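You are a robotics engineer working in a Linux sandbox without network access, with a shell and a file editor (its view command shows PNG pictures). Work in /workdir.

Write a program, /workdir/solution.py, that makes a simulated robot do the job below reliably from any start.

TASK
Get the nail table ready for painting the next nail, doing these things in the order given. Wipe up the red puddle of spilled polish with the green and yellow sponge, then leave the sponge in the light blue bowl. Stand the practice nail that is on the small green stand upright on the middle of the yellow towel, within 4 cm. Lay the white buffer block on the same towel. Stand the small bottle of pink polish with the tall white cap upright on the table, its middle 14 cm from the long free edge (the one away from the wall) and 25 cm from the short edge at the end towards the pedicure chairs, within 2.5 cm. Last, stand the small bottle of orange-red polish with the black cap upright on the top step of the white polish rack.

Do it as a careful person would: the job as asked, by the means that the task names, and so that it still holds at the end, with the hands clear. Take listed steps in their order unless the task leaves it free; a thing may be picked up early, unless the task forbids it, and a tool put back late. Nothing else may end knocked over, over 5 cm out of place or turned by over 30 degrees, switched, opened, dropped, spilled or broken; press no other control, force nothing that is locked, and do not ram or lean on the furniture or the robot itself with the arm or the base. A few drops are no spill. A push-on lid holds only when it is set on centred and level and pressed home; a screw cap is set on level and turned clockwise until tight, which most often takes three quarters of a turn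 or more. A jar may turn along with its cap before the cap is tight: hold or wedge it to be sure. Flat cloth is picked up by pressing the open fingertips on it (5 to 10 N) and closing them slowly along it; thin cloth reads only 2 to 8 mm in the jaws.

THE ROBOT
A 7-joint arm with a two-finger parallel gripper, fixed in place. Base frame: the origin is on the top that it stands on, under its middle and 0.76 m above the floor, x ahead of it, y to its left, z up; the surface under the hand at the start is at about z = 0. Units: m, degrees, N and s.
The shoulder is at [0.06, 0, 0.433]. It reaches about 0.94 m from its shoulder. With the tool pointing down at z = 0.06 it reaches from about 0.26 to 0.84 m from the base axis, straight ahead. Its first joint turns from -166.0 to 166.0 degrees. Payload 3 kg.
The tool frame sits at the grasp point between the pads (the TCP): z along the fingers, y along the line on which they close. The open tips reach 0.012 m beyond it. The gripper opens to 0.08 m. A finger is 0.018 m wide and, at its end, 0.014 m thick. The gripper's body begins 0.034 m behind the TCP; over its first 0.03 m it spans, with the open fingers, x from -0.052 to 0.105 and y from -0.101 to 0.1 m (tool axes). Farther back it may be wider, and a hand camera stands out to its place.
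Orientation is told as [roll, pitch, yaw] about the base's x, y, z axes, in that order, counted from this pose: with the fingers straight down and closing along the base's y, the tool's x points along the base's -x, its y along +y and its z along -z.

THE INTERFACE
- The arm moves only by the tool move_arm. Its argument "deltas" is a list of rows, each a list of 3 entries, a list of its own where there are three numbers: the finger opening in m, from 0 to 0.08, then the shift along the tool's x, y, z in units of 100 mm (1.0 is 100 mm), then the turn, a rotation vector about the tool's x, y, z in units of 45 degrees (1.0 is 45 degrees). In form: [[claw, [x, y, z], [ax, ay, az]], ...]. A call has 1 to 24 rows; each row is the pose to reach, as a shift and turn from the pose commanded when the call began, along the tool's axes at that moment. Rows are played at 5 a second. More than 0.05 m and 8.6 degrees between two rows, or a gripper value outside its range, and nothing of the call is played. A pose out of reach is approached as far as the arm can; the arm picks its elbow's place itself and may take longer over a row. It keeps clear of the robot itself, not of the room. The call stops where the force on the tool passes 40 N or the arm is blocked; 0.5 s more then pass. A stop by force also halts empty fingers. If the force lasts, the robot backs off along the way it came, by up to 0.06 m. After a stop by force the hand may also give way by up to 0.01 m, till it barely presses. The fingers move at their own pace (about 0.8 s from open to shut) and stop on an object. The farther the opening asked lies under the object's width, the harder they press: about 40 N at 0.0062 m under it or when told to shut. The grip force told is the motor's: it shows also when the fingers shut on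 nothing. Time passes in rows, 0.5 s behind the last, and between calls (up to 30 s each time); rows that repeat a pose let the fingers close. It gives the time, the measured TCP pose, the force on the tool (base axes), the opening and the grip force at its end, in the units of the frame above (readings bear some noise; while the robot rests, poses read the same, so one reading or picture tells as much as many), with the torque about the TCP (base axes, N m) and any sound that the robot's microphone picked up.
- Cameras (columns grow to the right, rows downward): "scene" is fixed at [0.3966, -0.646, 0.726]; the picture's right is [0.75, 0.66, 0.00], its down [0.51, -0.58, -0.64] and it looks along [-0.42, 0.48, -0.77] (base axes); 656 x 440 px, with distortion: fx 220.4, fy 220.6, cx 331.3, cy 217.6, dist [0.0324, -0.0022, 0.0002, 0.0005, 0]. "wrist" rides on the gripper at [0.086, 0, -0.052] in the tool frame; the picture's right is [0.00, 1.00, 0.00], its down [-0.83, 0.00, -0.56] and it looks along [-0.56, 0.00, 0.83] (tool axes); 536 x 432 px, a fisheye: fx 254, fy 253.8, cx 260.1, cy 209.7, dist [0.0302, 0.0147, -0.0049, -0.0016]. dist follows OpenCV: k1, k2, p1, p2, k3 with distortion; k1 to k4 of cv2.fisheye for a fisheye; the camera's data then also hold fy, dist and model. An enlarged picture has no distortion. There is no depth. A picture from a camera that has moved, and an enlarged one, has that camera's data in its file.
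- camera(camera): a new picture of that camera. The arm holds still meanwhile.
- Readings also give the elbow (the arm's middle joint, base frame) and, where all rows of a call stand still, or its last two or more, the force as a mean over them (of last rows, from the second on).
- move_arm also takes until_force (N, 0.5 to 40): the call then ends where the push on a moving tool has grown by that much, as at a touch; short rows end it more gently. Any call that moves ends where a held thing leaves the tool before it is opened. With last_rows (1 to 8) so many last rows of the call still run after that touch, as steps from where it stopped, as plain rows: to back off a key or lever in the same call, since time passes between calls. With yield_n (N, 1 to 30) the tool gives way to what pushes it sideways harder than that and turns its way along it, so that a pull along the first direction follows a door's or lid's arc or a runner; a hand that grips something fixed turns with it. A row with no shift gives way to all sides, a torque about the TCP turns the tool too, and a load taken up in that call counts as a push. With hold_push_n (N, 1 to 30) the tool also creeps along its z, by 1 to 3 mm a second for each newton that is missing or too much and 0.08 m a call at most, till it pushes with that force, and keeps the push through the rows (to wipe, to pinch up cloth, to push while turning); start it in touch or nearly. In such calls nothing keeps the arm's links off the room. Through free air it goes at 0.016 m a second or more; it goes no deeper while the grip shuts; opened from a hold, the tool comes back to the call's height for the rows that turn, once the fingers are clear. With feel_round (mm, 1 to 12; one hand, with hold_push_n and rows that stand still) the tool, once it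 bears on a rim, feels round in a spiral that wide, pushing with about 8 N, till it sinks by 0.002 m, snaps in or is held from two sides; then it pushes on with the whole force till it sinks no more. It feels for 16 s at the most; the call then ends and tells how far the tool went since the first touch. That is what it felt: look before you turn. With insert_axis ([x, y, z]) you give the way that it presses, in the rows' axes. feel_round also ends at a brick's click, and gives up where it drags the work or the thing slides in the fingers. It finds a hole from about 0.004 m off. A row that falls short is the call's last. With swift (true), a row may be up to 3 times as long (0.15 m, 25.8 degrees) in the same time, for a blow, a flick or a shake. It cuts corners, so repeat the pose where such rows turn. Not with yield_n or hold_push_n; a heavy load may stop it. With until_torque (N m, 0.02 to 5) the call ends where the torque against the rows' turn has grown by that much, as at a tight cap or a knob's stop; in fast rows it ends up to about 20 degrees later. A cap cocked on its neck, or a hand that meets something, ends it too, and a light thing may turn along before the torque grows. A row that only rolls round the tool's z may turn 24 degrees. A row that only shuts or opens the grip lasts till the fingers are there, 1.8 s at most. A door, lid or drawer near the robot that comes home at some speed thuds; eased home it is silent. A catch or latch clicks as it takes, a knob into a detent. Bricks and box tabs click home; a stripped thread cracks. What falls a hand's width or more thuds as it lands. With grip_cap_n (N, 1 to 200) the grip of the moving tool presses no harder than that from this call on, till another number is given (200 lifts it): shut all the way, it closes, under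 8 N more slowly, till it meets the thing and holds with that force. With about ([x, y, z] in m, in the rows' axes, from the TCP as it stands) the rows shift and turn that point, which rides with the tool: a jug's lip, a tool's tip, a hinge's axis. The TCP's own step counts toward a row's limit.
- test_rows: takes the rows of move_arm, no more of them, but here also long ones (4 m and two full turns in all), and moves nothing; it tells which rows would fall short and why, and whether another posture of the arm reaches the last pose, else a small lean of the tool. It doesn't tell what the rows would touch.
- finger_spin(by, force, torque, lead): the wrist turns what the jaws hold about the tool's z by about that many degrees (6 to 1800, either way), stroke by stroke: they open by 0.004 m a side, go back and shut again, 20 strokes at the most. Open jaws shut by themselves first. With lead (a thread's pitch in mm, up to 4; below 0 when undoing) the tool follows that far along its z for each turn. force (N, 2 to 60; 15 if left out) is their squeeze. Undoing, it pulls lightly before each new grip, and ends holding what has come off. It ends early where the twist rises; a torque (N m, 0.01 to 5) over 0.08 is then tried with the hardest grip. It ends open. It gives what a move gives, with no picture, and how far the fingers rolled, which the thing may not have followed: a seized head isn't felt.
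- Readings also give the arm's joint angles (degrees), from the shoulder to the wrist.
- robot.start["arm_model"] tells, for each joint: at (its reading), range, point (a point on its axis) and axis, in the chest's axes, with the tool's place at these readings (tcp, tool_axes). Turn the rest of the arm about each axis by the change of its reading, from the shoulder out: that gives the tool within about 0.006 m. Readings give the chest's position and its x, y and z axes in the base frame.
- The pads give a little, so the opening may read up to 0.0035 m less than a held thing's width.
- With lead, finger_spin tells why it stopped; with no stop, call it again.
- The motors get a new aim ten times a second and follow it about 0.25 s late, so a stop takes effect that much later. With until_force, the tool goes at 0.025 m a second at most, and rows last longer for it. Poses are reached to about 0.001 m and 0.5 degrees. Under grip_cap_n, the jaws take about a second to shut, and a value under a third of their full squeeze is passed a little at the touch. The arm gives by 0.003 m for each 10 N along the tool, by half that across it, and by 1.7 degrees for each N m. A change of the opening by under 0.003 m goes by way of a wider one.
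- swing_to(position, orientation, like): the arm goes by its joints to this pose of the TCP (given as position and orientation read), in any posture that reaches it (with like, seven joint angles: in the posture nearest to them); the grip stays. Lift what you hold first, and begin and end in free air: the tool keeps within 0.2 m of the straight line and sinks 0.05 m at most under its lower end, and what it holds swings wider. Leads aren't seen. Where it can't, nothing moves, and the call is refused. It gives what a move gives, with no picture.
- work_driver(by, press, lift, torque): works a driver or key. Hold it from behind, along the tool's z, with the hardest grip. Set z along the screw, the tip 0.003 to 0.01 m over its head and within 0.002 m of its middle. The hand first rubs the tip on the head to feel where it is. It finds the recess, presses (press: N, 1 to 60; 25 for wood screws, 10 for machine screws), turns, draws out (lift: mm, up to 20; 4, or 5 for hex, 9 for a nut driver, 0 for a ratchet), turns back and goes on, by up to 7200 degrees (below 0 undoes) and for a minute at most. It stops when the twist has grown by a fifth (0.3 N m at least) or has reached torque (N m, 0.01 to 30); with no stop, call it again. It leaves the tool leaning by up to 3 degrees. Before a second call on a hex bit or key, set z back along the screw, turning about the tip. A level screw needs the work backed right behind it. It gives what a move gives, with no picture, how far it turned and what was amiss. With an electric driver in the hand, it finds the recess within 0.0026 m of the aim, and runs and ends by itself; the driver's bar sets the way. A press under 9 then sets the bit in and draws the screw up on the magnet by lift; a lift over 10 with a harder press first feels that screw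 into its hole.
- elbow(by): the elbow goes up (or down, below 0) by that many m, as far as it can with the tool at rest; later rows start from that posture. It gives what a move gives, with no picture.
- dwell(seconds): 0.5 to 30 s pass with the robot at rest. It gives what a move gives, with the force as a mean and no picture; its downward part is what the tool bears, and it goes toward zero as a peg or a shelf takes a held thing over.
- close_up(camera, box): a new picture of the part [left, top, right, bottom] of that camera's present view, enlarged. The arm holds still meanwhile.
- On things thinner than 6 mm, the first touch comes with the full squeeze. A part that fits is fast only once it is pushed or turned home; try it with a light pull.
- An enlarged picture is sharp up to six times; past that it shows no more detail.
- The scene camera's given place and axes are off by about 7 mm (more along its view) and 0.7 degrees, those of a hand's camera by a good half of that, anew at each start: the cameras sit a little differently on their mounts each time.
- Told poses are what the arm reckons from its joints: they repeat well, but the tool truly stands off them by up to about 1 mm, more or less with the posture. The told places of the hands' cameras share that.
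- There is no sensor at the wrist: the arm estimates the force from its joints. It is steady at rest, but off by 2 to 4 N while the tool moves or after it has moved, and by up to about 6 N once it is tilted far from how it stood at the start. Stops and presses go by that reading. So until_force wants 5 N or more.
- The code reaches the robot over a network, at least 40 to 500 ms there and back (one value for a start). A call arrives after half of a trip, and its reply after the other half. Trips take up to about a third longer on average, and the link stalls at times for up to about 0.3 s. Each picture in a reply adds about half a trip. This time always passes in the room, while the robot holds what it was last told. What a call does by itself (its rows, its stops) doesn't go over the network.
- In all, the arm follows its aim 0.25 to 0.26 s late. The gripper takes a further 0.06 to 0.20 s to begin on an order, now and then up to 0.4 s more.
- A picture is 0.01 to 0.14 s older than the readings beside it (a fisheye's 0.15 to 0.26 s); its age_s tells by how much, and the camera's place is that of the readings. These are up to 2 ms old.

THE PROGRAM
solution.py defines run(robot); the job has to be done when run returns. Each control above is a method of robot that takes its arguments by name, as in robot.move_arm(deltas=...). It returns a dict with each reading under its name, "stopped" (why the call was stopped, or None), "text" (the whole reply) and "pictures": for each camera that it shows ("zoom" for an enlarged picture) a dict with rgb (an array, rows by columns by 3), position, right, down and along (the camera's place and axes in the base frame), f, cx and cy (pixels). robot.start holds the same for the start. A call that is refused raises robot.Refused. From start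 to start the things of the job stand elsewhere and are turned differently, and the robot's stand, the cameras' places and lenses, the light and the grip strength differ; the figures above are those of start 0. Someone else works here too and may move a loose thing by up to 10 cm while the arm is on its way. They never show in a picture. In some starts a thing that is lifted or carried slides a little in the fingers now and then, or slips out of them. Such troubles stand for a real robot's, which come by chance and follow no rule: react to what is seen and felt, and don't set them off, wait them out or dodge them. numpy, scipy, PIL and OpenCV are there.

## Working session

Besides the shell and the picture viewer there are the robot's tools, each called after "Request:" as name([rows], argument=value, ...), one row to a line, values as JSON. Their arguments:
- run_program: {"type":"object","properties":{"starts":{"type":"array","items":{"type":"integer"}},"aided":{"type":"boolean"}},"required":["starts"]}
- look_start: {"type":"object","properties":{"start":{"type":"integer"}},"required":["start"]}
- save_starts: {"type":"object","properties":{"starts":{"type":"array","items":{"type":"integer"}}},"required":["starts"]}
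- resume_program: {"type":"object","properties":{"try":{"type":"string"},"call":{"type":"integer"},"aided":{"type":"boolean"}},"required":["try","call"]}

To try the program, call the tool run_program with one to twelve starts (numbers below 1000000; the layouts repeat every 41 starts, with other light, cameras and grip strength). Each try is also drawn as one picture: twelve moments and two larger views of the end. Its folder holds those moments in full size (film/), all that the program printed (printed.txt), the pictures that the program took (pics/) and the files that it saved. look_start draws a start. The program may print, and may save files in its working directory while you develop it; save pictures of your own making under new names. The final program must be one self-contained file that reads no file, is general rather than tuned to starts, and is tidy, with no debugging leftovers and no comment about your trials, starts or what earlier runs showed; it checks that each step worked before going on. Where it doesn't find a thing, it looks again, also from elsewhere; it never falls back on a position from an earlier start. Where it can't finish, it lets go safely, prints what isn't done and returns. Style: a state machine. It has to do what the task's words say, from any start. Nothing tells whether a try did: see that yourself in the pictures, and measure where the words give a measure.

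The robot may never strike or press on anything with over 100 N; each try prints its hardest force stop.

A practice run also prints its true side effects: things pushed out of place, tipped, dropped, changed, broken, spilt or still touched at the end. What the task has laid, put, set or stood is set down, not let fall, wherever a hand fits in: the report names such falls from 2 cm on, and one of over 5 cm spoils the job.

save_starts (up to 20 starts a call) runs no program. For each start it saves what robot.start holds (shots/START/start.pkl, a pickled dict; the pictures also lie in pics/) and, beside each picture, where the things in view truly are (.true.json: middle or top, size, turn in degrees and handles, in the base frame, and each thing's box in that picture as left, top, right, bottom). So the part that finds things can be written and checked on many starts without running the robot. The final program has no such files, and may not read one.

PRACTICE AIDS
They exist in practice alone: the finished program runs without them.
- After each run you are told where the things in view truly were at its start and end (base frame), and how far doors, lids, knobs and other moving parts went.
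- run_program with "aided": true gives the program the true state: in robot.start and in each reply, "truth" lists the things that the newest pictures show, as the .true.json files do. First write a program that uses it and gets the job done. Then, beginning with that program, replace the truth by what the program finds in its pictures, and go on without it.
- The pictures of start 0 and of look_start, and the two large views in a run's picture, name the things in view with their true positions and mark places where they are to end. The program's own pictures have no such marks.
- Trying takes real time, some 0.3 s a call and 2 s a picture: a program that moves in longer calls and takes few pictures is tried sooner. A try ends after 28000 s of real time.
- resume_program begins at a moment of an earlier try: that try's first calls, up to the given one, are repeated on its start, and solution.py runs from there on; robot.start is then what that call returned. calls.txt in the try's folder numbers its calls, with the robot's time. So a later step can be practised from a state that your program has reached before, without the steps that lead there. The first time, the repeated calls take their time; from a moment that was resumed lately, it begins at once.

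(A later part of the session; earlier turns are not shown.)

```bash
cd /workdir && cat src/a_head.py src/b_view.py
```

```text
"""Gets the nail table ready for painting the next nail.

The hand camera surveys the table, is calibrated on the paint spots of its top, and gives a height map of what
stands there. Things are found by fitting coloured models to the pictures. Grips, set-down poses and paths are
planned against the height map. A state machine (class Job) takes the steps in order and checks each of them.

Units are metres, newtons and radians unless a name or a comment says degrees.
"""
import itertools
import time
from dataclasses import dataclass
from enum import Enum, auto

import cv2
import numpy as np
from scipy import ndimage
from scipy.optimize import minimize
from scipy.spatial import cKDTree
from scipy.spatial.transform import Rotation

UP = np.array([0.0, 0.0, 1.0])
TOOL_DOWN = np.diag([-1.0, 1.0, -1.0])
OPEN = 0.08


class Trouble(Exception):
    """A step did not go as planned."""


# ---------------------------------------------------------------------------------------------------- geometry

def turn(axis, angle):
    """The rotation by an angle, or one for each of many angles, about 'x', 'y' or 'z'."""
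    return Rotation.from_rotvec(np.multiply.outer(angle, np.eye(3)['xyz'.index(axis)])).as_matrix()


def tool_axes(yaw, tilt):
    """The tool's axes, fingers down and closing level. A positive tilt raises the side with the camera."""
    return turn('z', yaw) @ turn('y', tilt) @ TOOL_DOWN


def unit(vector):
    return vector / np.linalg.norm(vector, axis=-1, keepdims=True)


def wrap(angle):
    return (angle + np.pi) % (2 * np.pi) - np.pi


@dataclass
class Pose:
    """A place and axes, or an array of them, in the base frame or in whatever frame they are relative to."""
    p: np.ndarray
    R: np.ndarray

    def __matmul__(self, other):
        return Pose(self.p + (self.R @ other.p[..., None])[..., 0], self.R @ other.R)

    def __getitem__(self, index):
        return Pose(self.p[index], self.R[index])

    def __len__(self):
        return len(self.p)

    def flat(self):
        return Pose(self.p.reshape(-1, 3), self.R.reshape(-1, 3, 3))

    def inverse(self):
        return Pose(-(self.p[..., None, :] @ self.R)[..., 0, :], self.R.swapaxes(-1, -2))

    def apply(self, points):
        return np.asarray(points) @ self.R.swapaxes(-1, -2) + (self.p if self.p.ndim == 1 else self.p[..., None, :])

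    def local(self, points):
        return (np.asarray(points) - self.p) @ self.R

    def shifted(self, shift):
        return Pose(self.p + shift, self.R)

    def distance_to(self, other):
        return np.linalg.norm(self.p - other.p, axis=-1)

    def angle_to(self, other):
        return np.arccos(np.clip(((self.R * other.R).sum((-1, -2)) - 1) / 2, -1, 1))

    @property
    def yaw(self):
        return np.arctan2(self.R[..., 1, 0], self.R[..., 0, 0])


def stack(poses):
    return Pose(np.vstack([pose.flat().p for pose in poses]), np.vstack([pose.flat().R for pose in poses]))


def level_pose(x, y, z=0.0, yaw=0.0):
    x, y, z, yaw = np.broadcast_arrays(x, y, z, yaw)
    return Pose(np.stack([x, y, z], -1).astype(float), turn('z', yaw))


def box_corners(low, high):
    return np.array(list(itertools.product(*zip(low, high))), float)


def box_surface(low, high, spacing):
    ticks = [np.linspace(a, b, int(np.ceil((b - a) / spacing)) + 1) for a, b in zip(low, high)]
    points = np.stack(np.meshgrid(*ticks), -1).reshape(-1, 3)
    return points[(np.isclose(points, low) | np.isclose(points, high)).any(1)]


def box_distance(points, low, high):
    beyond = np.maximum(np.subtract(low, points), np.subtract(points, high))
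    return np.linalg.norm(np.maximum(beyond, 0), axis=-1) + np.minimum(beyond.max(-1), 0)


def rings(*sections):
    """Points on a body of revolution with these (radius, height) sections."""
    angles = np.linspace(0, 2 * np.pi, 20, endpoint=False)
    return np.vstack([np.c_[r * np.cos(angles), r * np.sin(angles), np.full(20, z)] for r, z in sections])


def slab(length, width, bottom, top, corner=0.001):
    """Points on an upright box with rounded corners."""
    points = rings((corner, bottom), (corner, top))
    points[:, :2] += np.sign(points[:, :2] + 1e-9) * [length / 2 - corner, width / 2 - corner]
    return points


# ------------------------------------------------------------------------------------- shapes of robot and things

HAND_BOXES = (((-0.019, -0.101, -0.050), (0.019, 0.101, -0.034)),       # body, in the tool frame
              ((-0.026, -0.103, -0.080), (0.026, 0.103, -0.050)),
              ((-0.032, -0.103, -0.125), (0.032, 0.103, -0.080)),
              ((-0.053, -0.018, -0.085), (-0.026, 0.018, -0.046)),      # box on its back
              ((-0.036, -0.090, -0.155), (0.036, 0.0, -0.125)))         # handle on the wrist
CAMERA_BOXES = (((0.074, -0.015, -0.085), (0.108, 0.015, -0.046)),
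                ((0.030, -0.008, -0.095), (0.076, 0.008, -0.070)))
STAND_BOXES = (((-0.2, -0.125, 0.075), (0.14, 0.215, 0.1)),             # the robot's plate, in the base frame
               ((-0.12, -0.08, 0.1), (0.125, 0.08, 0.5)),               # the arm's foot
               ((-0.19, 0.125, 0.1), (-0.11, 0.205, 1.5)),              # the pole
               ((-0.1, -0.1, 0.0), (0.1, 0.1, 0.075)))                  # under the plate
BASE = Pose(np.zeros(3), np.eye(3))


def finger_boxes(gap):
    right = (((-0.009, gap / 2, -0.008), (0.009, gap / 2 + 0.014, 0.012)),
             ((-0.010, gap / 2 + 0.004, -0.018), (0.010, gap / 2 + 0.020, -0.008)),
             ((-0.011, gap / 2 + 0.004, -0.034), (0.011, gap / 2 + 0.027, -0.018)))
    return right + tuple(((a[0], -b[1], a[2]), (b[0], -a[1], b[2])) for a, b in right)


@dataclass(frozen=True, eq=False, repr=False)
class Thing:
    """A thing's shape in its own frame (z up from its foot): convex parts, each with its colour class or None."""
    name: str
    main_colour: str
    parts: tuple
    is_round: bool = False

    @property
    def points(self):
        return np.vstack([points for _, points in self.parts])

    @property
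    def size(self):
        return np.ptp(self.points, axis=0)

    @property
    def bulk(self):
        """Closely spaced points on its outside."""
        return self.points if self.is_round else box_surface(self.points.min(0), self.points.max(0), 0.016)


def polish_bottle(name, polish, cap_side, cap_top):
    return Thing(name, polish, ((None, rings((0.016, 0.0), (0.016, 0.034))),
                                (polish, rings((0.0145, 0.003), (0.0145, 0.026))),
                                (cap_side, rings((0.0105, 0.040), (0.0105, 0.050), (0.0085, 0.076))),
                                (cap_top, rings((0.0085, 0.076)))), True)


RACK_BOXES = (((-0.090, -0.16, 0.0), (0.036, 0.16, 0.011)),             # from under the middle of its top step
              ((-0.090, -0.16, 0.0), (-0.086, 0.16, 0.018)),
              ((-0.029, -0.16, 0.0), (0.032, 0.16, 0.063)),
              ((0.032, -0.16, 0.0), (0.036, 0.16, 0.088)))
RACK = Thing('polish rack', 'white', tuple(('white', box_surface(low, high, 0.065)) for low, high in RACK_BOXES))
TOWEL = Thing('towel', 'yellow', (('yellow', box_surface((-0.142, -0.142, 0.0), (0.142, 0.142, 0.004), 0.03)),))
SPONGE = Thing('sponge', 'green', (('yellow', slab(0.092, 0.063, 0.0, 0.024, 0.008)),
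                                   ('green', slab(0.092, 0.063, 0.024, 0.031, 0.008))))
BOWL = Thing('bowl', 'blue', (('blue', rings((0.035, 0.0), (0.057, 0.022), (0.069, 0.056))),), True)
NAIL = Thing('practice nail', 'green', (('green', rings((0.019, 0.0), (0.019, 0.004), (0.006, 0.009))),
                                        ('green', rings((0.0045, 0.009), (0.0045, 0.022))),
                                        ('red', slab(0.025, 0.015, 0.023, 0.025, 0.006))))
BUFFER = Thing('buffer block', 'white', ((None, slab(0.09, 0.025, 0.0, 0.025)),
                                         ('white', slab(0.09, 0.025, 0.022, 0.025))))
PINK = polish_bottle('pink polish', 'pink', None, 'white')       # the cap's side mirrors the table's tint
CORAL = polish_bottle('orange-red polish', 'orange', 'black', 'black')
TABLE_DEPTH, TABLE_LENGTH = 0.75, 1.45
TOP_STEP = 0.061
BOTTLE_HEIGHT = 0.076
TOWEL_TOP = 0.005


# ---------------------------------------------------------------------------------------------------- pictures

def within(value, low, high):
    return (value > low) & (value < high)


# Colour classes by redness a, yellowness b and brightness v: logarithms, counted from the bare table top.
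COLOURS = {
    'table': lambda a, b, v: within(a, -0.035, 0.045) & within(b, -0.045, 0.075) & (v > -1.0),
    'white': lambda a, b, v: within(a, -0.068, 0.02) & within(b, -0.165, -0.058) & (v > -0.85),
    'wall': lambda a, b, v: within(a, -0.135, -0.072) & within(b, -0.25, -0.14) & (v > -0.9),
    'floor': lambda a, b, v: within(a, 0.11, 0.25) & within(b, 0.1, 0.32) & (v > -1.0),
    'yellow': lambda a, b, v: within(a, -0.02, 0.2) & (b > 0.17) & (b > 2 * a) & (v > -1.2),
    'green': lambda a, b, v: (a < -0.2) & within(b, -0.17, 0.25) & (v < -0.25),
    'blue': lambda a, b, v: within(a, -0.3, -0.115) & within(b, -0.32, -0.12) & (v > -0.8),
    'pink': lambda a, b, v: (a > 0.24) & within(b, -0.2, 0.03),
    'orange': lambda a, b, v: within(a, 0.28, 0.8) & (b > 0.38 * a) & (v > -1.3),
    'red': lambda a, b, v: (a > 0.5) & within(b, 0.1 * a, 0.55 * a),
    'reddish': lambda a, b, v: a > 0.14,
    'black': lambda a, b, v: (abs(a) < 0.2) & (v < -0.85),
}


def log_colours(rgb):
    r, g, b = np.log(cv2.GaussianBlur(rgb.astype(np.float32), (0, 0), 0.8) + 4).transpose(2, 0, 1)
    return r - g, (r + g) / 2 - b, (r + g + b) / 3


class Lens:
    """The hand camera: its fisheye, how it sits off its told place, and the table's tint as it shows it."""
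    RIM = 1.08

    def __init__(self, picture):
        self.f = np.array([picture['f'], picture.get('fy', picture['f'])])
        self.centre = np.array([picture['cx'], picture['cy']])
        self.dist = np.r_[picture['dist'][::-1], 1.0]
        self.shape = picture['rgb'].shape[:2]
        self.rays = self.to_rays(np.dstack(np.meshgrid(np.arange(self.shape[1]), np.arange(self.shape[0]))))
        self.error = np.zeros(6)
        self.tint = None

    def to_rays(self, pixels):
        flat = (pixels - self.centre) / self.f
        radius = np.linalg.norm(flat, axis=-1, keepdims=True) + 1e-9
        angle = radius
        for _ in range(6):
            angle = radius / np.polyval(self.dist, angle ** 2)
        return np.concatenate([flat / radius * np.sin(angle), np.cos(angle)], -1)

    def to_pixels(self, points):
        radius = np.hypot(points[..., 0], points[..., 1]) + 1e-9
        angle = np.minimum(np.arctan2(radius, points[..., 2]), 1.4)
        return points[..., :2] * (angle * np.polyval(self.dist, angle ** 2) / radius)[..., None] * self.f + self.centre

    def correction(self, error=None):
        error = self.error if error is None else error
        return Pose(error[:3], Rotation.from_rotvec(error[3:]).as_matrix())

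    def calibrate(self, views):
        """Finds the mounting error that makes the views agree on where the table's paint spots are."""
        spots = [view.spot_rays() for view in views]
        owner = np.repeat(np.arange(len(views)), [len(rays) for rays in spots])
        stiffness = np.repeat([0.004, 0.007], 3) ** -2.0

        def on_table(error):
            cameras = [view.told @ self.correction(error) for view in views]
            return np.vstack([meet_level(c.p, rays @ c.R.T, 0.0)[:, :2] for c, rays in zip(cameras, spots)])

        for spread in np.geomspace(0.012, 0.0015, 30):
            places = on_table(self.error)
            slopes = np.dstack([(on_table(self.error + step) - places) / 1e-4 for step in 1e-4 * np.eye(6)])
            pairs = cKDTree(places).query_pairs(3 * spread, output_type='ndarray')
            i, j = pairs[owner[pairs[:, 0]] != owner[pairs[:, 1]]].T
            gaps, slopes = places[i] - places[j], slopes[i] - slopes[j]
            weights = np.exp(-0.5 * (gaps ** 2).sum(1) / spread ** 2) / spread ** 2 / len(views)
            self.error = self.error - np.linalg.solve(
                np.einsum('n,nai,naj->ij', weights, slopes, slopes) + np.diag(stiffness),
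                np.einsum('n,nai,na->i', weights, slopes, gaps) + stiffness * self.error)

    def find_tint(self, views):
        """The table's tint is the commonest one among the bright things seen ahead of the robot."""
        tints = []
        for view in views:
            ground = view.ground()
            near = view.valid & (np.hypot(ground[..., 0], ground[..., 1]) < 0.55) & (ground[..., 0] > 0)
            near &= view.v > np.median(view.v[near]) - 0.3
            tints.append(np.c_[view.a[near], view.b[near]])
        tints = np.vstack(tints)
        counts, a, b = np.histogram2d(*tints.T, np.arange(-0.5, 0.7, 0.01))
        i, j = np.unravel_index(ndimage.gaussian_filter(counts, 1.5).argmax(), counts.shape)
        self.tint = np.median(tints[(abs(tints - [a[i], b[j]]) < 0.04).all(1)], axis=0)


def meet_level(origin, rays, height):
    """Where rays meet a level plane; those that don't point down end far away."""
    return origin + rays * ((height - origin[2]) / np.minimum(rays[..., 2:], -0.02))


class View:
    """One picture of the hand camera. Screens are the (frame, box) pairs that stand in the way, like the hand."""

    def __init__(self, picture, lens, screens):
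        self.lens = lens
        axes = np.array([picture['right'], picture['down'], picture['along']]).T
        self.told = Pose(np.array(picture['position'], float), Rotation.from_matrix(axes).as_matrix())
        self.green = np.ascontiguousarray(picture['rgb'][..., 1])
        self.a, self.b, self.v = log_colours(picture['rgb'])
        self.valid = (lens.rays[..., 2] > np.cos(Lens.RIM)) & ~self.hidden_by(screens)
        self.exposure = None
        self.masks = {}

    @property
    def camera(self):
        return self.told @ self.lens.correction()

    def hidden_by(self, screens):
        hidden = np.zeros(self.lens.rays[::2, ::2].shape[:2], bool)
        for frame, (low, high) in screens:
            camera = frame.inverse() @ self.camera
            rays = self.lens.rays[::2, ::2] @ camera.R.T + 1e-9
            near, far = (np.subtract(low, 0.003) - camera.p) / rays, (np.add(high, 0.003) - camera.p) / rays
            hidden |= np.minimum(near, far).max(-1).clip(0) < np.maximum(near, far).min(-1)
        return cv2.resize(hidden.astype(np.uint8), self.lens.shape[::-1], interpolation=cv2.INTER_NEAREST) > 0

    def project(self, points):
        return self.lens.to_pixels(self.camera.local(points))

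    def ground(self, height=0.0):
        """For each pixel, where it meets the level plane at this height."""
        camera = self.camera
        return meet_level(camera.p, self.lens.rays @ camera.R.T, height)

    def sample(self, image, points):
        """The image's values where these points show; zero outside the picture."""
        pixels = np.rint(self.project(points)).astype(np.int32) + 1
        padded = np.pad(image, 1)
        return padded[pixels[..., 1].clip(0, padded.shape[0] - 1), pixels[..., 0].clip(0, padded.shape[1] - 1)]

    def mask(self, colour):
        if colour not in self.masks:
            a, b = self.a - self.lens.tint[0], self.b - self.lens.tint[1]
            if self.exposure is None:
                plain = self.valid & (abs(a - 0.03) < 0.08) & within(b, -0.14, 0.4)
                self.exposure = np.percentile(self.v[plain if plain.any() else self.valid], 60)
            self.masks[colour] = COLOURS[colour](a, b, self.v - self.exposure) & self.valid
        return self.masks[colour]

    def blobs(self, colour, least=12):
        """The connected patches of a colour, each as its pixels' rows and columns."""
        mask = cv2.morphologyEx(self.mask(colour).astype(np.uint8), cv2.MORPH_OPEN, np.ones((2, 2), np.uint8))
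        labels, _ = ndimage.label(mask)
        return [patch for patch in ndimage.value_indices(labels, ignore_value=0).values() if len(patch[0]) >= least]

    def spot_rays(self):
        """Rays, in the camera's axes, to small dark spots on a plain ground."""
        sharp = cv2.GaussianBlur(self.green.astype(np.float32), (0, 0), 0.8)
        depth = np.log(cv2.medianBlur(self.green, 13) + 5.0) - np.log(sharp + 5)
        _, _, stats, _ = cv2.connectedComponentsWithStats((depth > 0.09).astype(np.uint8))
        valid, spots = np.pad(self.valid, 4), []
        for x, y, width, height, area in stats[1:]:
            if area < 3 or max(width, height) > 14 or not valid[y:y + height + 8, x:x + width + 8].all():
                continue
            patch = depth[y - 4:y + height + 4, x - 4:x + width + 4]
            if abs(np.r_[patch[0], patch[-1], patch[:, 0], patch[:, -1]]).max() < 0.07:
                row, column = ndimage.center_of_mass(np.maximum(patch - 0.3 * patch.max(), 0))
                spots.append((x - 4 + column, y - 4 + row))
        return self.lens.to_rays(np.reshape(spots, (-1, 2)))


# ---------------------------------------------------------------------------------------------- finding things

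class Outline:
    """Compares a thing's drawn parts with the colours of one view, in a window round a first guess."""

    def __init__(self, view, thing, guess, slack=0.02):
        self.thing, self.lens, self.camera = thing, view.lens, view.camera
        points = guess.apply(thing.points)
        pixels = view.project(points)
        margin = 4 + slack * self.lens.f[0] / np.linalg.norm(points.mean(0) - self.camera.p)
        size = np.array(self.lens.shape[::-1])
        self.origin = (pixels.min(0) - margin).clip(0, size - 2).astype(int)
        end = (pixels.max(0) + margin).clip(self.origin + 2, size).astype(int)
        window = np.s_[self.origin[1]:end[1], self.origin[0]:end[0]]
        self.in_sight = view.sample(view.valid, points).mean()
        self.valid = view.valid[window]
        self.seen = {colour: view.mask(colour)[window] for colour, _ in thing.parts if colour}
        self.bare = (view.mask('table') | view.mask('wall'))[window]
        self.loss = 0.4 * self.valid + 0.6 * self.bare
        self.gain = {colour: cv2.GaussianBlur(np.where(seen, 1, -self.loss).astype(np.float32), (0, 0), 1.0)
                     for colour, seen in self.seen.items()}
        self.gain[None] = 0.5 * self.gain[thing.main_colour].clip(0)
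        self.area = sum(cover.sum() for cover in self.draw(guess).values()) + 1.0

    def draw(self, pose):
        """How much of each pixel each colour covers; later parts hide earlier ones."""
        in_camera = self.camera.inverse() @ pose
        covers = {colour: np.zeros(self.valid.shape, np.uint8) for colour, _ in self.thing.parts}
        for colour, points in self.thing.parts:
            pixels = self.lens.to_pixels(in_camera.apply(points)) - self.origin
            hull = cv2.convexHull(np.rint(pixels * 16).astype(np.int32))
            for other, cover in covers.items():
                cv2.fillConvexPoly(cover, hull, 255 * (other == colour), cv2.LINE_AA, 4)
        return {colour: cover / np.float32(255) for colour, cover in covers.items()}

    def fitness(self, pose):
        return sum(np.vdot(cover, self.gain[colour]) for colour, cover in self.draw(pose).items()) / self.area

    def likeness(self, pose):
        """The overlap, from 0 to 1, of the drawn parts with their colours, marked down for colour round them."""
        covers, hits, misses = self.draw(pose), 0, 0
        outside = sum(covers.values()) < 0.5
        for colour, seen in self.seen.items():
            drawn = covers[colour] > 0.5
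            reach = 3 + 2 * int(0.25 * np.sqrt(drawn.sum()))
            near = cv2.dilate(drawn.astype(np.uint8), np.ones((reach, reach), np.uint8)) > 0
            hits += (drawn & seen).sum()
            misses += self.loss[drawn & ~seen].sum() + (near & seen & outside).sum()
        return hits / (hits + misses + 1)

    def see_through(self, pose):
        """The share of the coloured parts through which bare table or wall shows."""
        drawn = sum(cover for colour, cover in self.draw(pose).items() if colour) > 0.9
        return (drawn & self.bare).sum() / (drawn.sum() + 1)


def best_pose(outlines, pose_of, steps):
    """The pose, of those that pose_of makes from some numbers near zero, that fits the outlines best."""
    def misfit(x):
        pose = pose_of(x * steps)
        return -sum(outline.fitness(pose) for outline in outlines)

    x = np.zeros(len(steps))
    for size in (1.0, 0.4):
        simplex = x + size * np.vstack([np.zeros(len(steps)), np.eye(len(steps))])
        x = minimize(misfit, x, method='Nelder-Mead',
                     options={'initial_simplex': simplex, 'xatol': 0.04, 'fatol': 1.0, 'maxfev': 40 * len(steps)}).x
    return pose_of(x * steps)


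def outlines_of(thing, pose, views, slack):
    outlines = [Outline(view, thing, pose, slack) for view in views]
    least = max([0.1] + [outline.in_sight / 2 for outline in outlines])
    return [outline for outline in outlines if outline.in_sight > least]


def refine(thing, guess, views):
    """Slides and turns a guess on its level till it fits the views."""
    step = max(0.004, 0.04 * thing.size.max())
    outlines = sorted(outlines_of(thing, guess, views, 5 * step), key=lambda o: -o.in_sight * o.likeness(guess))[:3]
    if thing.is_round and guess.R[2, 2] > 0.99:
        return best_pose(outlines, lambda x: guess.shifted(np.r_[x, 0]), np.array([step, step]))
    if thing is NAIL:       # its round foot tells nothing of how the nail is turned
        guess = best_pose(outlines, lambda x: guess.shifted(np.r_[x, 0]), np.array([step, step]))
        guess = max((Pose(guess.p, turn('z', yaw) @ guess.R) for yaw in np.arange(6) * np.pi / 6),
                    key=lambda pose: sum(outline.fitness(pose) for outline in outlines))
    return best_pose(outlines, lambda x: Pose(guess.p + np.r_[x[:2], 0], turn('z', x[2]) @ guess.R),
                     np.array([step, step, 0.12]))


def agreement(thing, pose, views):
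    """The likeness in the better half of the views that have the pose in sight, less what shows through."""
    outlines = outlines_of(thing, pose, views, 0.01)
    if not outlines:
        return 0.0
    scores = sorted((outline.likeness(pose) for outline in outlines), reverse=True)
    return np.mean(scores[:len(scores) // 2 + 1]) - np.mean([outline.see_through(pose) for outline in outlines])


def guesses(thing, view, floor):
    """First guesses at a standing thing's pose, from the patches of its main colour that are about its size."""
    points = np.vstack([points for colour, points in thing.parts if colour == thing.main_colour])
    middle, size = (points.min(0) + points.max(0)) / 2, np.ptp(points, axis=0)
    length, width = max(size[:2]), min(size[:2])
    ground = view.ground(floor + middle[2])[..., :2]
    for patch in view.blobs(thing.main_colour):
        (x, y), sides, angle = cv2.minAreaRect(ground[patch].astype(np.float32))
        if 0.6 * length < max(sides) < 1.3 * length + 1.5 * size[2] and min(sides) > 0.35 * width:
            yaw = np.radians(angle + 90 * ((sides[1] > sides[0]) != (size[1] > size[0])))
            for half in (0, np.pi) if abs(middle[0]) > 0.01 else (0,):
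                yield level_pose(x, y, floor, yaw + half) @ level_pose(-middle[0], -middle[1])


def find(thing, views, allowed, floor=0.0, hints=()):
    """The thing's best pose among the allowed ones, and how well the views agree with it."""
    candidates = [guess for view in views for guess in guesses(thing, view, floor) if allowed(guess)] + list(hints)
    leaders = []
    for guess in sorted(candidates, key=lambda guess: -agreement(thing, guess, views)):
        if len(leaders) < 4 and all(np.linalg.norm(guess.p - other.p) > 0.02 for other in leaders):
            leaders.append(refine(thing, guess, views))
    return max(((pose, agreement(thing, pose, views)) for pose in leaders), key=lambda x: x[1], default=(None, 0.0))
```

```bash
cd /workdir && cat src/c_table.py src/d_arm.py
```

```text
# --------------------------------------------------------------------------------------------------- the table
# The table's frame has its origin at the corner of the long free edge and the end by the pedicure chairs, which
# is the left end as one faces the wall. Its x points to the wall and its y to the left: the table lies at y < 0.

def level_grid(xs, ys, z=0.0):
    return np.dstack(np.meshgrid(xs, ys, [z], indexing='ij'))


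def share_seen(views, colours, points):
    """For each point, the share of the views with it in sight that show one of these colours there."""
    hits = sum(view.sample(np.any([view.mask(c) for c in colours], 0), points).astype(float) for view in views)
    return hits / np.maximum(sum(view.sample(view.valid, points).astype(float) for view in views), 1)


def guess_table(views):
    """The table's frame, roughly: where a top of its size covers most table and least floor, and meets the wall."""
    cell, half = 0.01, 150
    ticks = cell * np.arange(-half, half + 1)
    top, floor, wall = (share_seen(views, colours, level_grid(ticks, ticks))
                        for colours in (('table', 'yellow'), ('floor',), ('wall',)))
    depth, length = round(TABLE_DEPTH / cell), round(TABLE_LENGTH / cell)
    fits = []
    for degrees in range(0, 360, 2):
        spin = cv2.getRotationMatrix2D((half, half), -degrees, 1.0)
        inside, behind = (cv2.warpAffine(image, spin, top.shape) for image in (top - floor - wall, wall - floor))
        score = cv2.boxFilter(inside, -1, (length, depth), anchor=(length - 1, 0), normalize=False)
        score[:-depth] += cv2.boxFilter(behind, -1, (length, 15), anchor=(length - 1, 0), normalize=False)[depth:]
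        i, j = np.unravel_index(score.argmax(), score.shape)
        fits.append((score[i, j], degrees, ticks[i], ticks[j]))
    score, degrees, x, y = max(fits)
    if score < 0.2 * depth * length:
        raise Trouble('the table is not in sight')
    return level_pose(0, 0, 0, np.radians(degrees)) @ level_pose(x, y)


def table_edge(views, frame, along, place):
    """Offset and slope of the step from table to no table; place(along, outward) gives table coordinates."""
    outward = np.arange(-0.15, 0.15, 0.002)
    points = np.dstack(np.broadcast_arrays(*place(along[:, None], outward), 0.0))
    share = share_seen(views, ('table', 'yellow'), frame.apply(points))
    step = ndimage.correlate1d(share, np.r_[np.ones(10), -np.ones(10)] / 10, mode='nearest')
    clear = step.max(1) > 0.5
    along, across = along[clear], outward[step.argmax(1)][clear] - 0.001
    lines = [np.polyfit(along[[i, j]], across[[i, j]], 1)
             for i, j in itertools.combinations(range(0, len(along), 4), 2) if along[j] - along[i] > 0.1]
    lines = [line for line in lines if abs(line[0]) < 0.08]
    if not lines:
        raise Trouble("the table's edge is not in sight")
    on_line = max((abs(np.polyval(line, along) - across) < 0.004 for line in lines), key=np.sum)
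    return np.polyfit(along[on_line], across[on_line], 1)[::-1]


def fit_table(views, frame):
    """Sets a rough frame of the table true on the free edge and on the end."""
    for _ in range(2):
        offset, slope = table_edge(views, frame, np.arange(-TABLE_LENGTH, 0, 0.01), lambda along, out: (-out, along))
        frame = frame @ level_pose(-offset, 0, 0, np.arctan(slope))
    offset, slope = table_edge(views, frame, np.arange(0.02, TABLE_DEPTH - 0.1, 0.005), lambda *place: place)
    return frame @ level_pose(0, offset + slope * TABLE_DEPTH / 3)


def is_on_table(frame, points, margin=0.0):
    x, y, _ = np.moveaxis(frame.local(points), -1, 0)
    return within(x, margin, TABLE_DEPTH - margin) & within(-y, margin, TABLE_LENGTH - margin)


class Chart:
    """A grid of cells over the table, for maps of what lies and stands on it."""
    CELL = 0.004
    TALLEST = 0.22          # taken for the height of what no view shows

    def __init__(self, table):
        self.table = table
        self.frame = table @ level_pose(-0.3, -TABLE_LENGTH - 0.1)
        self.points = self.frame.apply(level_grid(np.arange(0, TABLE_DEPTH + 0.31, self.CELL),
                                                  np.arange(0, TABLE_LENGTH + 0.2, self.CELL)))
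        self.shape = self.points.shape[:2]
        self.on_table = is_on_table(table, self.points)

    def cells(self, points):
        cells = np.rint(self.frame.local(points)[..., :2] / self.CELL).astype(np.int32)
        return cells[..., 0].clip(0, self.shape[0] - 1), cells[..., 1].clip(0, self.shape[1] - 1)

    def grown(self, cover, margin):
        size = 2 * round(margin / self.CELL) + 1
        return cv2.dilate(cover.astype(np.uint8), cv2.getStructuringElement(cv2.MORPH_ELLIPSE, (size, size))) > 0

    def footprint(self, points, margin=0.0):
        """The cells under the convex hull of some points."""
        hull = cv2.convexHull(np.rint(self.frame.local(points)[:, 1::-1] / self.CELL * 16).astype(np.int32))
        return self.grown(cv2.fillConvexPoly(np.zeros(self.shape, np.uint8), hull, 1, cv2.LINE_8, 4), margin)

    def background(self, view, flat):
        """The pixels that show the bare table, the wall, the floor or the flat things at these cells."""
        ground = view.ground()
        on_table, behind = is_on_table(self.table, ground, -0.01), self.table.local(ground)[..., 0] > TABLE_DEPTH
        clear = (on_table & view.mask('table') | behind & view.mask('wall')
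                 | ~on_table & ~behind & view.mask('floor')
                 | flat[self.cells(ground)] & (view.mask('yellow') | view.mask('reddish')))
        return cv2.erode(clear.astype(np.uint8), np.ones((3, 3), np.uint8)) > 0

    def carve(self, views, flat):
        """Heights of what stands on the table: each column ends where the views show a gap in it."""
        backgrounds = [self.background(view, flat) for view in views]
        heights = np.zeros(self.shape, np.float32)
        growing = is_on_table(self.table, self.points, 0.02) & ~self.footprint(box_corners(*STAND_BOXES[0]), 0.012)
        for z in np.arange(0.008, self.TALLEST, 0.008):
            points = self.points[growing] + z * UP
            empty = np.any([view.sample(clear, points) for view, clear in zip(views, backgrounds)], 0)
            heights[growing] = np.where(empty, heights[growing], z)
            growing &= heights > z - 0.02
        heights = cv2.morphologyEx(heights, cv2.MORPH_OPEN, np.ones((3, 3), np.uint8))
        return heights * self.grown(heights > 0.015, 0.008)


def find_puddle(views, chart):
    """The cells of the largest flat red patch on the table."""
    labels, count = ndimage.label((share_seen(views, ('red',), chart.points) > 0.6) & chart.on_table)
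    areas = np.bincount(labels.ravel(), minlength=2)[1:] * chart.CELL ** 2
    if areas.max() < 0.0008:
        raise Trouble('the puddle is not in sight')
    return labels == 1 + areas.argmax()


def find_slot(views, rack):
    """From where to where along the rack its top step is free."""
    along = np.arange(-0.16, 0.161, 0.004)
    above_step = np.stack(np.meshgrid(along, [-0.008, 0.0, 0.008], TOP_STEP + np.arange(0.008, 0.07, 0.008),
                                      indexing='ij'), -1)[..., [1, 0, 2]]
    clear = share_seen(views, ('white', 'wall', 'table'), rack.apply(above_step)).mean((1, 2))
    labels, count = ndimage.label(clear > 0.75 * clear.max())
    free = along[labels == 1 + np.bincount(labels)[1:].argmax()]
    if np.ptp(free) < 0.05:
        raise Trouble("no free place is in sight on the rack's top step")
    return free[0], free[-1]


# ----------------------------------------------------------------------------------------------------- the arm

SHOULDER = np.array([0.06, 0.0])


def to_station(tools):
    """Tool poses as azimuth, radius and height from the first joint's axis, twist of the wrist, and tilt."""
    x, y = np.moveaxis(tools.p[..., :2] - SHOULDER, -1, 0)
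    azimuth, yaw = np.arctan2(y, x), np.arctan2(-tools.R[..., 0, 1], tools.R[..., 1, 1])
    twist = wrap(azimuth - yaw + np.pi / 4) - np.pi / 4
    return np.stack([azimuth, np.hypot(x, y), tools.p[..., 2], twist,
                     np.arctan2(tools.R[..., 2, 0], -tools.R[..., 2, 2])], -1)


def from_station(stations):
    azimuth, radius, height, twist, tilt = np.asarray(stations).T
    return Pose(np.stack([SHOULDER[0] + radius * np.cos(azimuth), SHOULDER[1] + radius * np.sin(azimuth), height], -1),
                tool_axes(azimuth - twist, tilt))


def straight(start, goal, step=0.005):
    """Poses on the straight way from one pose to another, the first left out."""
    count = 1 + int(max(start.distance_to(goal) / step, start.angle_to(goal) / 0.04))
    shares = np.arange(1, count + 1)[:, None] / count
    spin = Rotation.from_matrix(start.R.T @ goal.R).as_rotvec()
    return Pose(start.p + shares * (goal.p - start.p), start.R @ Rotation.from_rotvec(shares * spin).as_matrix())


class Linkage:
    """The arm's kinematics, for many postures at once."""

    def __init__(self, start):
        model, chest = start['arm_model'], np.array(start['chest position'])
        self.at = np.radians(model['at'])
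        self.low, self.high = np.radians(model['range']).T
        self.low[4], self.high[4] = -1.9, 1.9       # farther round, the wrist would be turned over
        self.points, self.axes = np.array(model['point']) + chest, unit(np.array(model['axis']))
        self.tool = Pose(np.array(model['tcp']) + chest, Rotation.from_matrix(model['tool_axes']).inv().as_matrix())

    def forward(self, angles):
        """The tool's poses, and a point on each joint's axis and the axis itself."""
        link, points, axes = stack([BASE] * len(angles)), [], []
        for point, axis, angle in zip(self.points, self.axes, (angles - self.at).T):
            points.append(link.p + link.R @ point)
            axes.append(link.R @ axis)
            spin = Rotation.from_rotvec(np.outer(angle, axis)).as_matrix()
            link = link @ Pose(point - spin @ point, spin)
        return link @ self.tool, np.stack(points, 1), np.stack(axes, 1)

    def solve(self, tools):
        """Joint angles for these poses, elbow up and wrist not turned over, and whether each pose is reached."""
        angles, misses = self.descend(tools, 40.0)
        again = np.flatnonzero((misses > 0.002) | (abs(angles[:, 4]) > 1.3) | (abs(angles[:, 2]) > 0.3))
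        if len(again):
            others, other_misses = self.descend(tools[again], -25.0)
            better = (other_misses < 0.002) & ((misses[again] > 0.002) | (self.strain(others) < self.strain(angles[again])))
            angles[again[better]], misses[again[better]] = others[better], other_misses[better]
        return angles, misses < 0.002

    def descend(self, tools, wrist_bend):
        """Damped least squares from a posture with this bend of the wrist, in degrees."""
        angles = np.tile(np.radians([0.0, 20, 0, 130, 0, wrist_bend, 0]), (len(tools), 1))
        angles[:, [0, 6]] = to_station(tools)[:, [0, 3]]
        angles, misses = angles.clip(self.low, self.high), np.ones(len(tools))
        for _ in range(30):
            busy = misses > 0.0005
            if not busy.any():
                break
            now, points, axes = self.forward(angles[busy])
            error = np.c_[tools.p[busy] - now.p, 0.15 * np.cross(now.R, tools.R[busy], axis=1).sum(-1)]
            jacobian = np.dstack([np.cross(axes, now.p[:, None] - points), 0.3 * axes])
            slack = np.minimum(angles[busy] - self.low, self.high - angles[busy])
            weighted = jacobian * ((slack / 0.25).clip(0.01, 1) * [1, 1, 0.15, 1, 1, 1, 1])[..., None]
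            gram = jacobian.swapaxes(1, 2) @ weighted + 1e-4 * np.eye(6)
            step = (weighted @ np.linalg.solve(gram, error[..., None]))[..., 0]
            step *= np.minimum(1, 0.35 / (abs(step).max(1, keepdims=True) + 1e-9))
            angles[busy] = (angles[busy] + step).clip(self.low, self.high)
            misses[busy] = np.linalg.norm(error, axis=1)
        return angles, misses

    def strain(self, angles):
        """Grows as a joint nears its stop, the arm its full stretch, and as elbow and wrist turn aside."""
        slack = np.minimum(angles - self.low, self.high - angles)
        stops = (np.clip(1 - slack / [0.3, 0.3, 0.3, 0.2, 0.3, 0.3, 0.4], 0, None) ** 2).sum(1)
        stretch = np.clip(1.1 - angles[:, 3], 0, None) ** 2
        return 10 * stops + 25 * stretch + 2 * abs(angles[:, 2]) + 0.5 * angles[:, 4] ** 2


class Arm:
    """The robot's controls, in terms of poses."""

    def __init__(self, robot):
        self.robot = robot
        self.claw = OPEN
        self.read(robot.start)

    def read(self, reply):
        self.pose = Pose(np.array(reply['position'], float),
                         Rotation.from_euler('xyz', reply['orientation'], degrees=True).as_matrix() @ TOOL_DOWN)
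        self.gap = reply['finger_gap']
        self.joints = np.radians(reply['joint angles'])
        self.stopped = reply.get('stopped')

    def rows(self, poses):
        shifts = self.pose.inverse() @ poses
        turns = Rotation.from_matrix(shifts.R).as_rotvec(degrees=True)
        return [[self.claw, (10 * shift).tolist(), (spin / 45).tolist()] for shift, spin in zip(shifts.p, turns)]

    def play(self, poses, **options):
        """Moves through poses, one to a row. Tells whether it got through without a stop."""
        for first in range(0, len(poses), 20):
            self.read(self.robot.move_arm(deltas=self.rows(poses[first:first + 20]), **options))
            if self.stopped or self.pose.distance_to(poses[:first + 20][-1]) > 0.008:
                return False
        return True

    def follow(self, path, step=0.04, **options):
        """Moves along closely spaced poses, in rows no longer than the step."""
        kept, last = [], self.pose
        for index in range(len(path) - 1):
            if last.distance_to(path[index + 1]) > step or last.angle_to(path[index + 1]) > np.radians(7.5):
                kept.append(index)
                last = path[index]
        return self.play(path[kept + [len(path) - 1]], **options)

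    def move_to(self, goal, step=0.03, **options):
        return self.follow(straight(self.pose, goal, min(step, 0.005)), step, **options)

    def set_fingers(self, opening, **options):
        self.claw = float(opening)
        self.play(stack([self.pose] * 2), **options)

    def swing(self, goal, angles):
        """Goes by the joints to a pose, in the posture of these angles. Tells whether it got there."""
        orientation = Rotation.from_matrix(goal.R @ TOOL_DOWN).as_euler('xyz', degrees=True)
        self.read(self.robot.swing_to(position=goal.p.tolist(), orientation=orientation.tolist(),
                                      like=np.degrees(angles).tolist()))
        return not self.stopped

    def picture(self):
        time.sleep(0.25)        # a picture is up to this much older than the call
        return self.robot.camera(camera='wrist')['pictures']['wrist']
```

```bash
cd /workdir && cat src/e_plan.py src/f_scene.py
```

```text
# ---------------------------------------------------------------------------------------------------- planning

HAND_POINTS = np.vstack([box_surface(low, high, 0.015) for low, high in HAND_BOXES + CAMERA_BOXES])
WRIST_POINTS = rings(*[(0.046, z) for z in np.arange(-0.15, -0.29, -0.04)])
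WRIST_ORBIT = rings((0.088, -0.207))        # where the wrist's middle may come to lie when the wrist is straight
NO_POINTS = np.zeros((0, 3))
HOVER = 0.08            # how far before a grip or a set-down the hand stops to look
BLOCKED = 1000.0        # the cost of a pose that would touch something or is out of reach


def hand_points(gap):
    return np.vstack([box_surface(low, high, 0.01) for low, high in finger_boxes(gap)] + [HAND_POINTS, WRIST_POINTS])


def backed_off(tools, distance):
    """The poses from which the hand comes to these: back along a line halfway between its own axis and plumb."""
    return tools.shifted(distance * unit(UP - tools.R[..., 2]))


def crowding(clearance, wanted=0.025):
    return (np.clip(1 - clearance / wanted, 0, None) * 3) ** 2


def hops(a, b):
    """How many swings the way from one station to another is worth."""
    return abs((b - a) / [min(0.9, 0.35 / max(a[1], b[1])), 0.22, 0.22, 1.3, 0.7]).max()


class Room:
    """How far points are from the wall, the robot's stand and what stands on the table, up to 0.08 m."""
    REACH, LEVELS = 20, 150

    def __init__(self, chart):
        self.chart = chart
        levels = chart.CELL * np.arange(self.LEVELS)[:, None, None]
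        fixed = (TABLE_DEPTH - chart.table.local(chart.points)[..., 0]).clip(0).astype(np.float32) ** 2
        for low, high in STAND_BOXES:
            level_part = box_distance(chart.points[..., :2], low[:2], high[:2]).clip(0) ** 2
            plumb_part = np.maximum(low[2] - levels, levels - high[2]).clip(0) ** 2
            fixed = np.minimum(fixed, level_part.astype(np.float32) + plumb_part.astype(np.float32))
        self.fixed = np.minimum(fixed / chart.CELL ** 2, self.REACH ** 2).astype(np.uint16)
        self.squares = self.fixed

    def furnish(self, heights):
        self.squares = self.fixed.copy()
        rises = np.arange(self.REACH, dtype=np.uint16)[:, None, None] ** 2
        for level in range(1, 1 + round(heights.max() / self.chart.CELL)):
            free = (heights < (level - 0.5) * self.chart.CELL).astype(np.uint8)
            level_part = (cv2.distanceTransform(free, cv2.DIST_L2, 5).clip(0, self.REACH) ** 2).astype(np.uint16)
            above = self.squares[level:level + self.REACH]
            np.minimum(above, level_part + rises[:len(above)], out=above)
        np.minimum(self.squares[0], self.squares[1], out=self.squares[0])

    def distance(self, points):
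        """For points in the chart's frame."""
        x, y, z = np.moveaxis(np.rint(points / self.chart.CELL).astype(np.int32), -1, 0)
        return self.squares.take(np.ravel_multi_index((z, x, y), self.squares.shape, mode='clip'))

    def clearance_at(self, points):
        """For each row of points in the base frame, their least distance."""
        return np.sqrt(self.distance(self.chart.frame.local(points)).min(-1)) * self.chart.CELL

    def clearance(self, poses, points):
        """For each pose, the least distance of these points of its frame."""
        poses = self.chart.frame.inverse() @ poses
        squares = [self.distance(poses[first:first + 200].apply(points)).min(1, initial=self.REACH ** 2)
                   for first in range(0, len(poses), 200)]
        return np.sqrt(np.concatenate(squares + [[]])) * self.chart.CELL


@dataclass
class Site:
    """The poses that a thing may have where the hand works on it, and what takes up room there."""
    stances: Pose
    gap: float
    load: np.ndarray                    # the thing's points that have to stay clear, in its own frame
    sweep: tuple = ()                   # shifts of the thing, in its own frame, that belong to the work
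    preference: np.ndarray = 0.0        # a cost for each stance
    skew: float = 0.0                   # by which the closing fingers turn the thing

    def tools(self, grips):
        return self.stances[:, None] @ Pose(grips.p, turn('z', self.skew) @ grips.R)


class Planner:
    def __init__(self, linkage, room):
        self.linkage, self.room = linkage, room
        self.shunned = []           # tool poses that the hand failed to get to

    def forearm_clearance(self, angles):
        _, points, axes = self.linkage.forward(angles)
        elbow, wrist, across = points[:, 3], points[:, 5], axes[:, 5]
        middles = [wrist + share * (elbow - wrist) + side * across for share in (0, 0.2, 0.4) for side in (-0.06, 0.06)]
        return self.room.clearance_at(np.stack(middles, 1)) - 0.055

    def posture_cost(self, tools):
        angles, reached = self.linkage.solve(tools)
        clearance = self.forearm_clearance(angles)
        straightness = np.clip(1 - abs(angles[:, 5]) / 0.45, 0, 1)
        orbit = self.room.clearance(tools, WRIST_ORBIT) - 0.055
        return (self.linkage.strain(angles) + crowding(clearance) + straightness * (1 + crowding(orbit))
                + BLOCKED * (~reached | (clearance < 0.004)))

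    def site_costs(self, site, grips, now):
        """The cost of each stance (rows) with each grip (columns); grips are tool poses in the thing's frame."""
        tools, stances = site.tools(grips).flat(), (site.tools(grips) @ grips.inverse()).flat()
        hand = hand_points(site.gap)
        cost = 0.3 * abs(to_station(tools)[:, 3] - to_station(now)[3])
        cost += BLOCKED * (tools.apply(HAND_POINTS[::3])[..., 2].min(1) < 0.008)
        for pose in self.shunned:
            cost += 60 * ((tools.distance_to(pose) < 0.02) & (tools.angle_to(pose) < 0.3))
        shifts = [backed_off(tools, distance).p - tools.p for distance in (0.0, 0.02, 0.045, HOVER)]
        hand_room, load_room = np.ones((2, len(tools)))
        for shift in shifts + [stances.R @ np.array(stroke) for stroke in site.sweep]:
            free = (cost < BLOCKED) & (hand_room > 0.003)
            hand_room[free] = np.minimum(hand_room[free], self.room.clearance(tools.shifted(shift)[free], hand))
            load = self.room.clearance(stances.shifted(shift)[free], site.load)
            load_room[free] = np.minimum(load_room[free], load)
            cost[free] += 20 * (load < 0.003)
        cost += crowding(hand_room) + BLOCKED * (hand_room < 0.003) + 0.5 * crowding(load_room, 0.015)
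        for poses in (tools, backed_off(tools, HOVER)):
            free = cost < BLOCKED
            if free.any():
                cost[free] += 0.5 * self.posture_cost(poses[free]) ** 1.2
        return cost.reshape(-1, len(grips)) + np.reshape(site.preference, (-1, 1))

    def path(self, start, angles, goal, points, loaded):
        """The poses and postures through which the arm swings from one tool pose to another.

        It goes up, round the first joint and down, as low as is safe if it is loaded. What is checked against the
        room is the way that these points of the tool's frame take as the joints turn evenly from stop to stop.
        """
        ends, routes = to_station(stack([start, goal])), []
        for cruise, (near, far) in itertools.product((0.0, 0.13, 0.16, 0.19, 0.23, 0.28, 0.34),
                                                     ((0.0, 1.0), (0.3, 0.58), (0.35, 0.4))):
            raised = np.maximum(ends, [-np.inf, near, cruise, -np.inf, -np.inf])
            drawn_in = np.minimum(raised, [np.inf, far, np.inf, np.inf, np.inf])
            stops = [ends[0]]
            for corner in raised[0], drawn_in[0], drawn_in[1], raised[1]:
                if min(hops(stops[-1], corner), hops(corner, ends[1])) > 0.08:
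                    stops += list(np.linspace(stops[-1], corner, 2 + int(hops(stops[-1], corner)))[1:])
            stops += list(np.linspace(stops[-1], ends[1], 2 + int(hops(stops[-1], ends[1])))[1:])
            if not any(np.array_equal(stops[1:], route) for route in routes):
                routes.append(np.array(stops[1:]))
        postures, reached = self.linkage.solve(from_station(np.vstack(routes)))
        postures[~reached], options = np.nan, []
        for route, stops in zip(routes, np.split(postures, np.cumsum([len(route) for route in routes]))):
            if np.isfinite(stops).all():
                options.append((self.way_cost(np.vstack([angles, stops]), points, loaded), route, stops))
        cost, route, stops = min(options, key=lambda option: option[0], default=(BLOCKED, None, None))
        if cost >= BLOCKED:
            raise Trouble('there is no free way')
        return from_station(route), stops

    def way_cost(self, stops, points, loaded):
        angles = np.vstack([np.linspace(a, b, 2 + int(abs((b - a) / [1, 1, 1.5, 1.5, 3, 3, 4]).max() / 0.02))
                            for a, b in zip(stops, stops[1:])])
        tools = self.linkage.forward(angles)[0]
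        over_table = tools.p[:, 2] + (tools.R[:, 2] @ points.T).min(1) - 0.02
        clearance = np.minimum.reduce([self.room.clearance(tools, points), self.forearm_clearance(angles) + 0.015,
                                       over_table])
        if clearance.min() < min(0.01, clearance[0], clearance[-1]):
            return BLOCKED
        return min(0.3 * crowding(clearance, 0.04).sum() + 0.02 * len(angles) + 0.5 * len(stops)
                   + 15 * loaded * tools.p[:, 2].mean(), BLOCKED - 1)


# ------------------------------------------------------------------------------------------------ what is known

THINGS = (TOWEL, RACK, BOWL, SPONGE, NAIL, BUFFER, PINK, CORAL)
FOUND = 0.5             # the least agreement of the views for a thing to count as found


class Scene:
    """What is known of the table and of the things on it."""

    def __init__(self, table):
        self.table = table
        self.chart = Chart(table)
        self.room = Room(self.chart)
        self.clutter = self.chart.on_table * np.float32(Chart.TALLEST)
        self.poses = {}
        self.puddle = None
        self.slot = None

    def is_in(self, thing, point):
        """Whether a point lies over or under one of the known things."""
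        return thing in self.poses and box_distance(self.poses[thing].local(point)[:2], thing.points.min(0)[:2],
                                                    thing.points.max(0)[:2]) < 0

    def locate(self, thing, views, near=None, radius=0.14):
        """Looks for a thing, all over the table or round a pose, and keeps its pose. Tells whether it is found."""
        def allowed(pose):
            if not is_on_table(self.table, pose.p) or near is not None and pose.distance_to(near) > radius:
                return False
            if thing is RACK:
                return pose.R[:, 0] @ self.table.R[:, 0] > 0
            return pose.p[2] > 0.03 or not self.is_in(RACK, pose.p)

        pose, score = find(thing, views, allowed, *(() if near is None else (near.p[2], [near])))
        if score < FOUND:
            return False
        if near is not None and thing is not RACK:
            symmetry = 360 if thing.is_round else 4 if thing is TOWEL else 2
            pose = Pose(pose.p, turn('z', wrap(symmetry * (pose.yaw - near.yaw)) / symmetry) @ near.R)
        self.poses[thing] = pose
        return True

    def map_clutter(self, views):
        """Maps what stands on the table besides the known things."""
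        chart = self.chart
        towel = chart.footprint(self.poses[TOWEL].apply(TOWEL.points), 0.024)
        self.clutter = chart.carve(views, towel | chart.grown(self.puddle, 0.012))
        fringe = np.zeros(chart.shape, bool)
        for thing, pose in self.poses.items():
            points = pose.apply(thing.points)
            self.clutter[chart.footprint(points, 0.024 if thing is TOWEL else 0.008)] = 0
            fringe |= chart.footprint(points, 0.06 if thing in (BOWL, RACK) else 0.028)
        labels, _ = ndimage.label(self.clutter > 0)
        self.clutter[~np.isin(labels, labels[~fringe])] = 0

    def solids(self, thing):
        """The convex bodies that a known thing takes up, as points in its own frame."""
        if thing is BOWL:
            rim = rings((0.062, 0.056), (0.072, 0.056)).reshape(2, -1, 3)
            return [rim[:, [index - 1, index]].reshape(-1, 3) for index in range(rim.shape[1])]
        solids = [points for _, points in thing.parts]
        if thing is RACK:
            top = TOP_STEP + BOTTLE_HEIGHT
            solids.append(box_corners((-0.078, -0.15, 0.0), (-0.046, 0.15, 0.012 + BOTTLE_HEIGHT)))
            solids += [box_corners((-0.014, low, 0.0), (0.016, high, top))
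                       for low, high in ((-0.16, self.slot[0] - 0.006), (self.slot[1] + 0.006, 0.16)) if high > low]
        return solids

    def furnish(self, without=None, trim=0.0):
        """Makes the room hold the known things, but for one, and the clutter, whose heights err on the tall side."""
        heights = np.maximum(self.clutter - np.float32(trim), self.clutter.clip(None, 0.03))
        for thing, pose in self.poses.items():
            if thing not in (without, TOWEL):
                for points in map(pose.apply, self.solids(thing)):
                    np.maximum(heights, self.chart.footprint(points) * np.float32(points[:, 2].max()), out=heights)
        self.room.furnish(heights)
```

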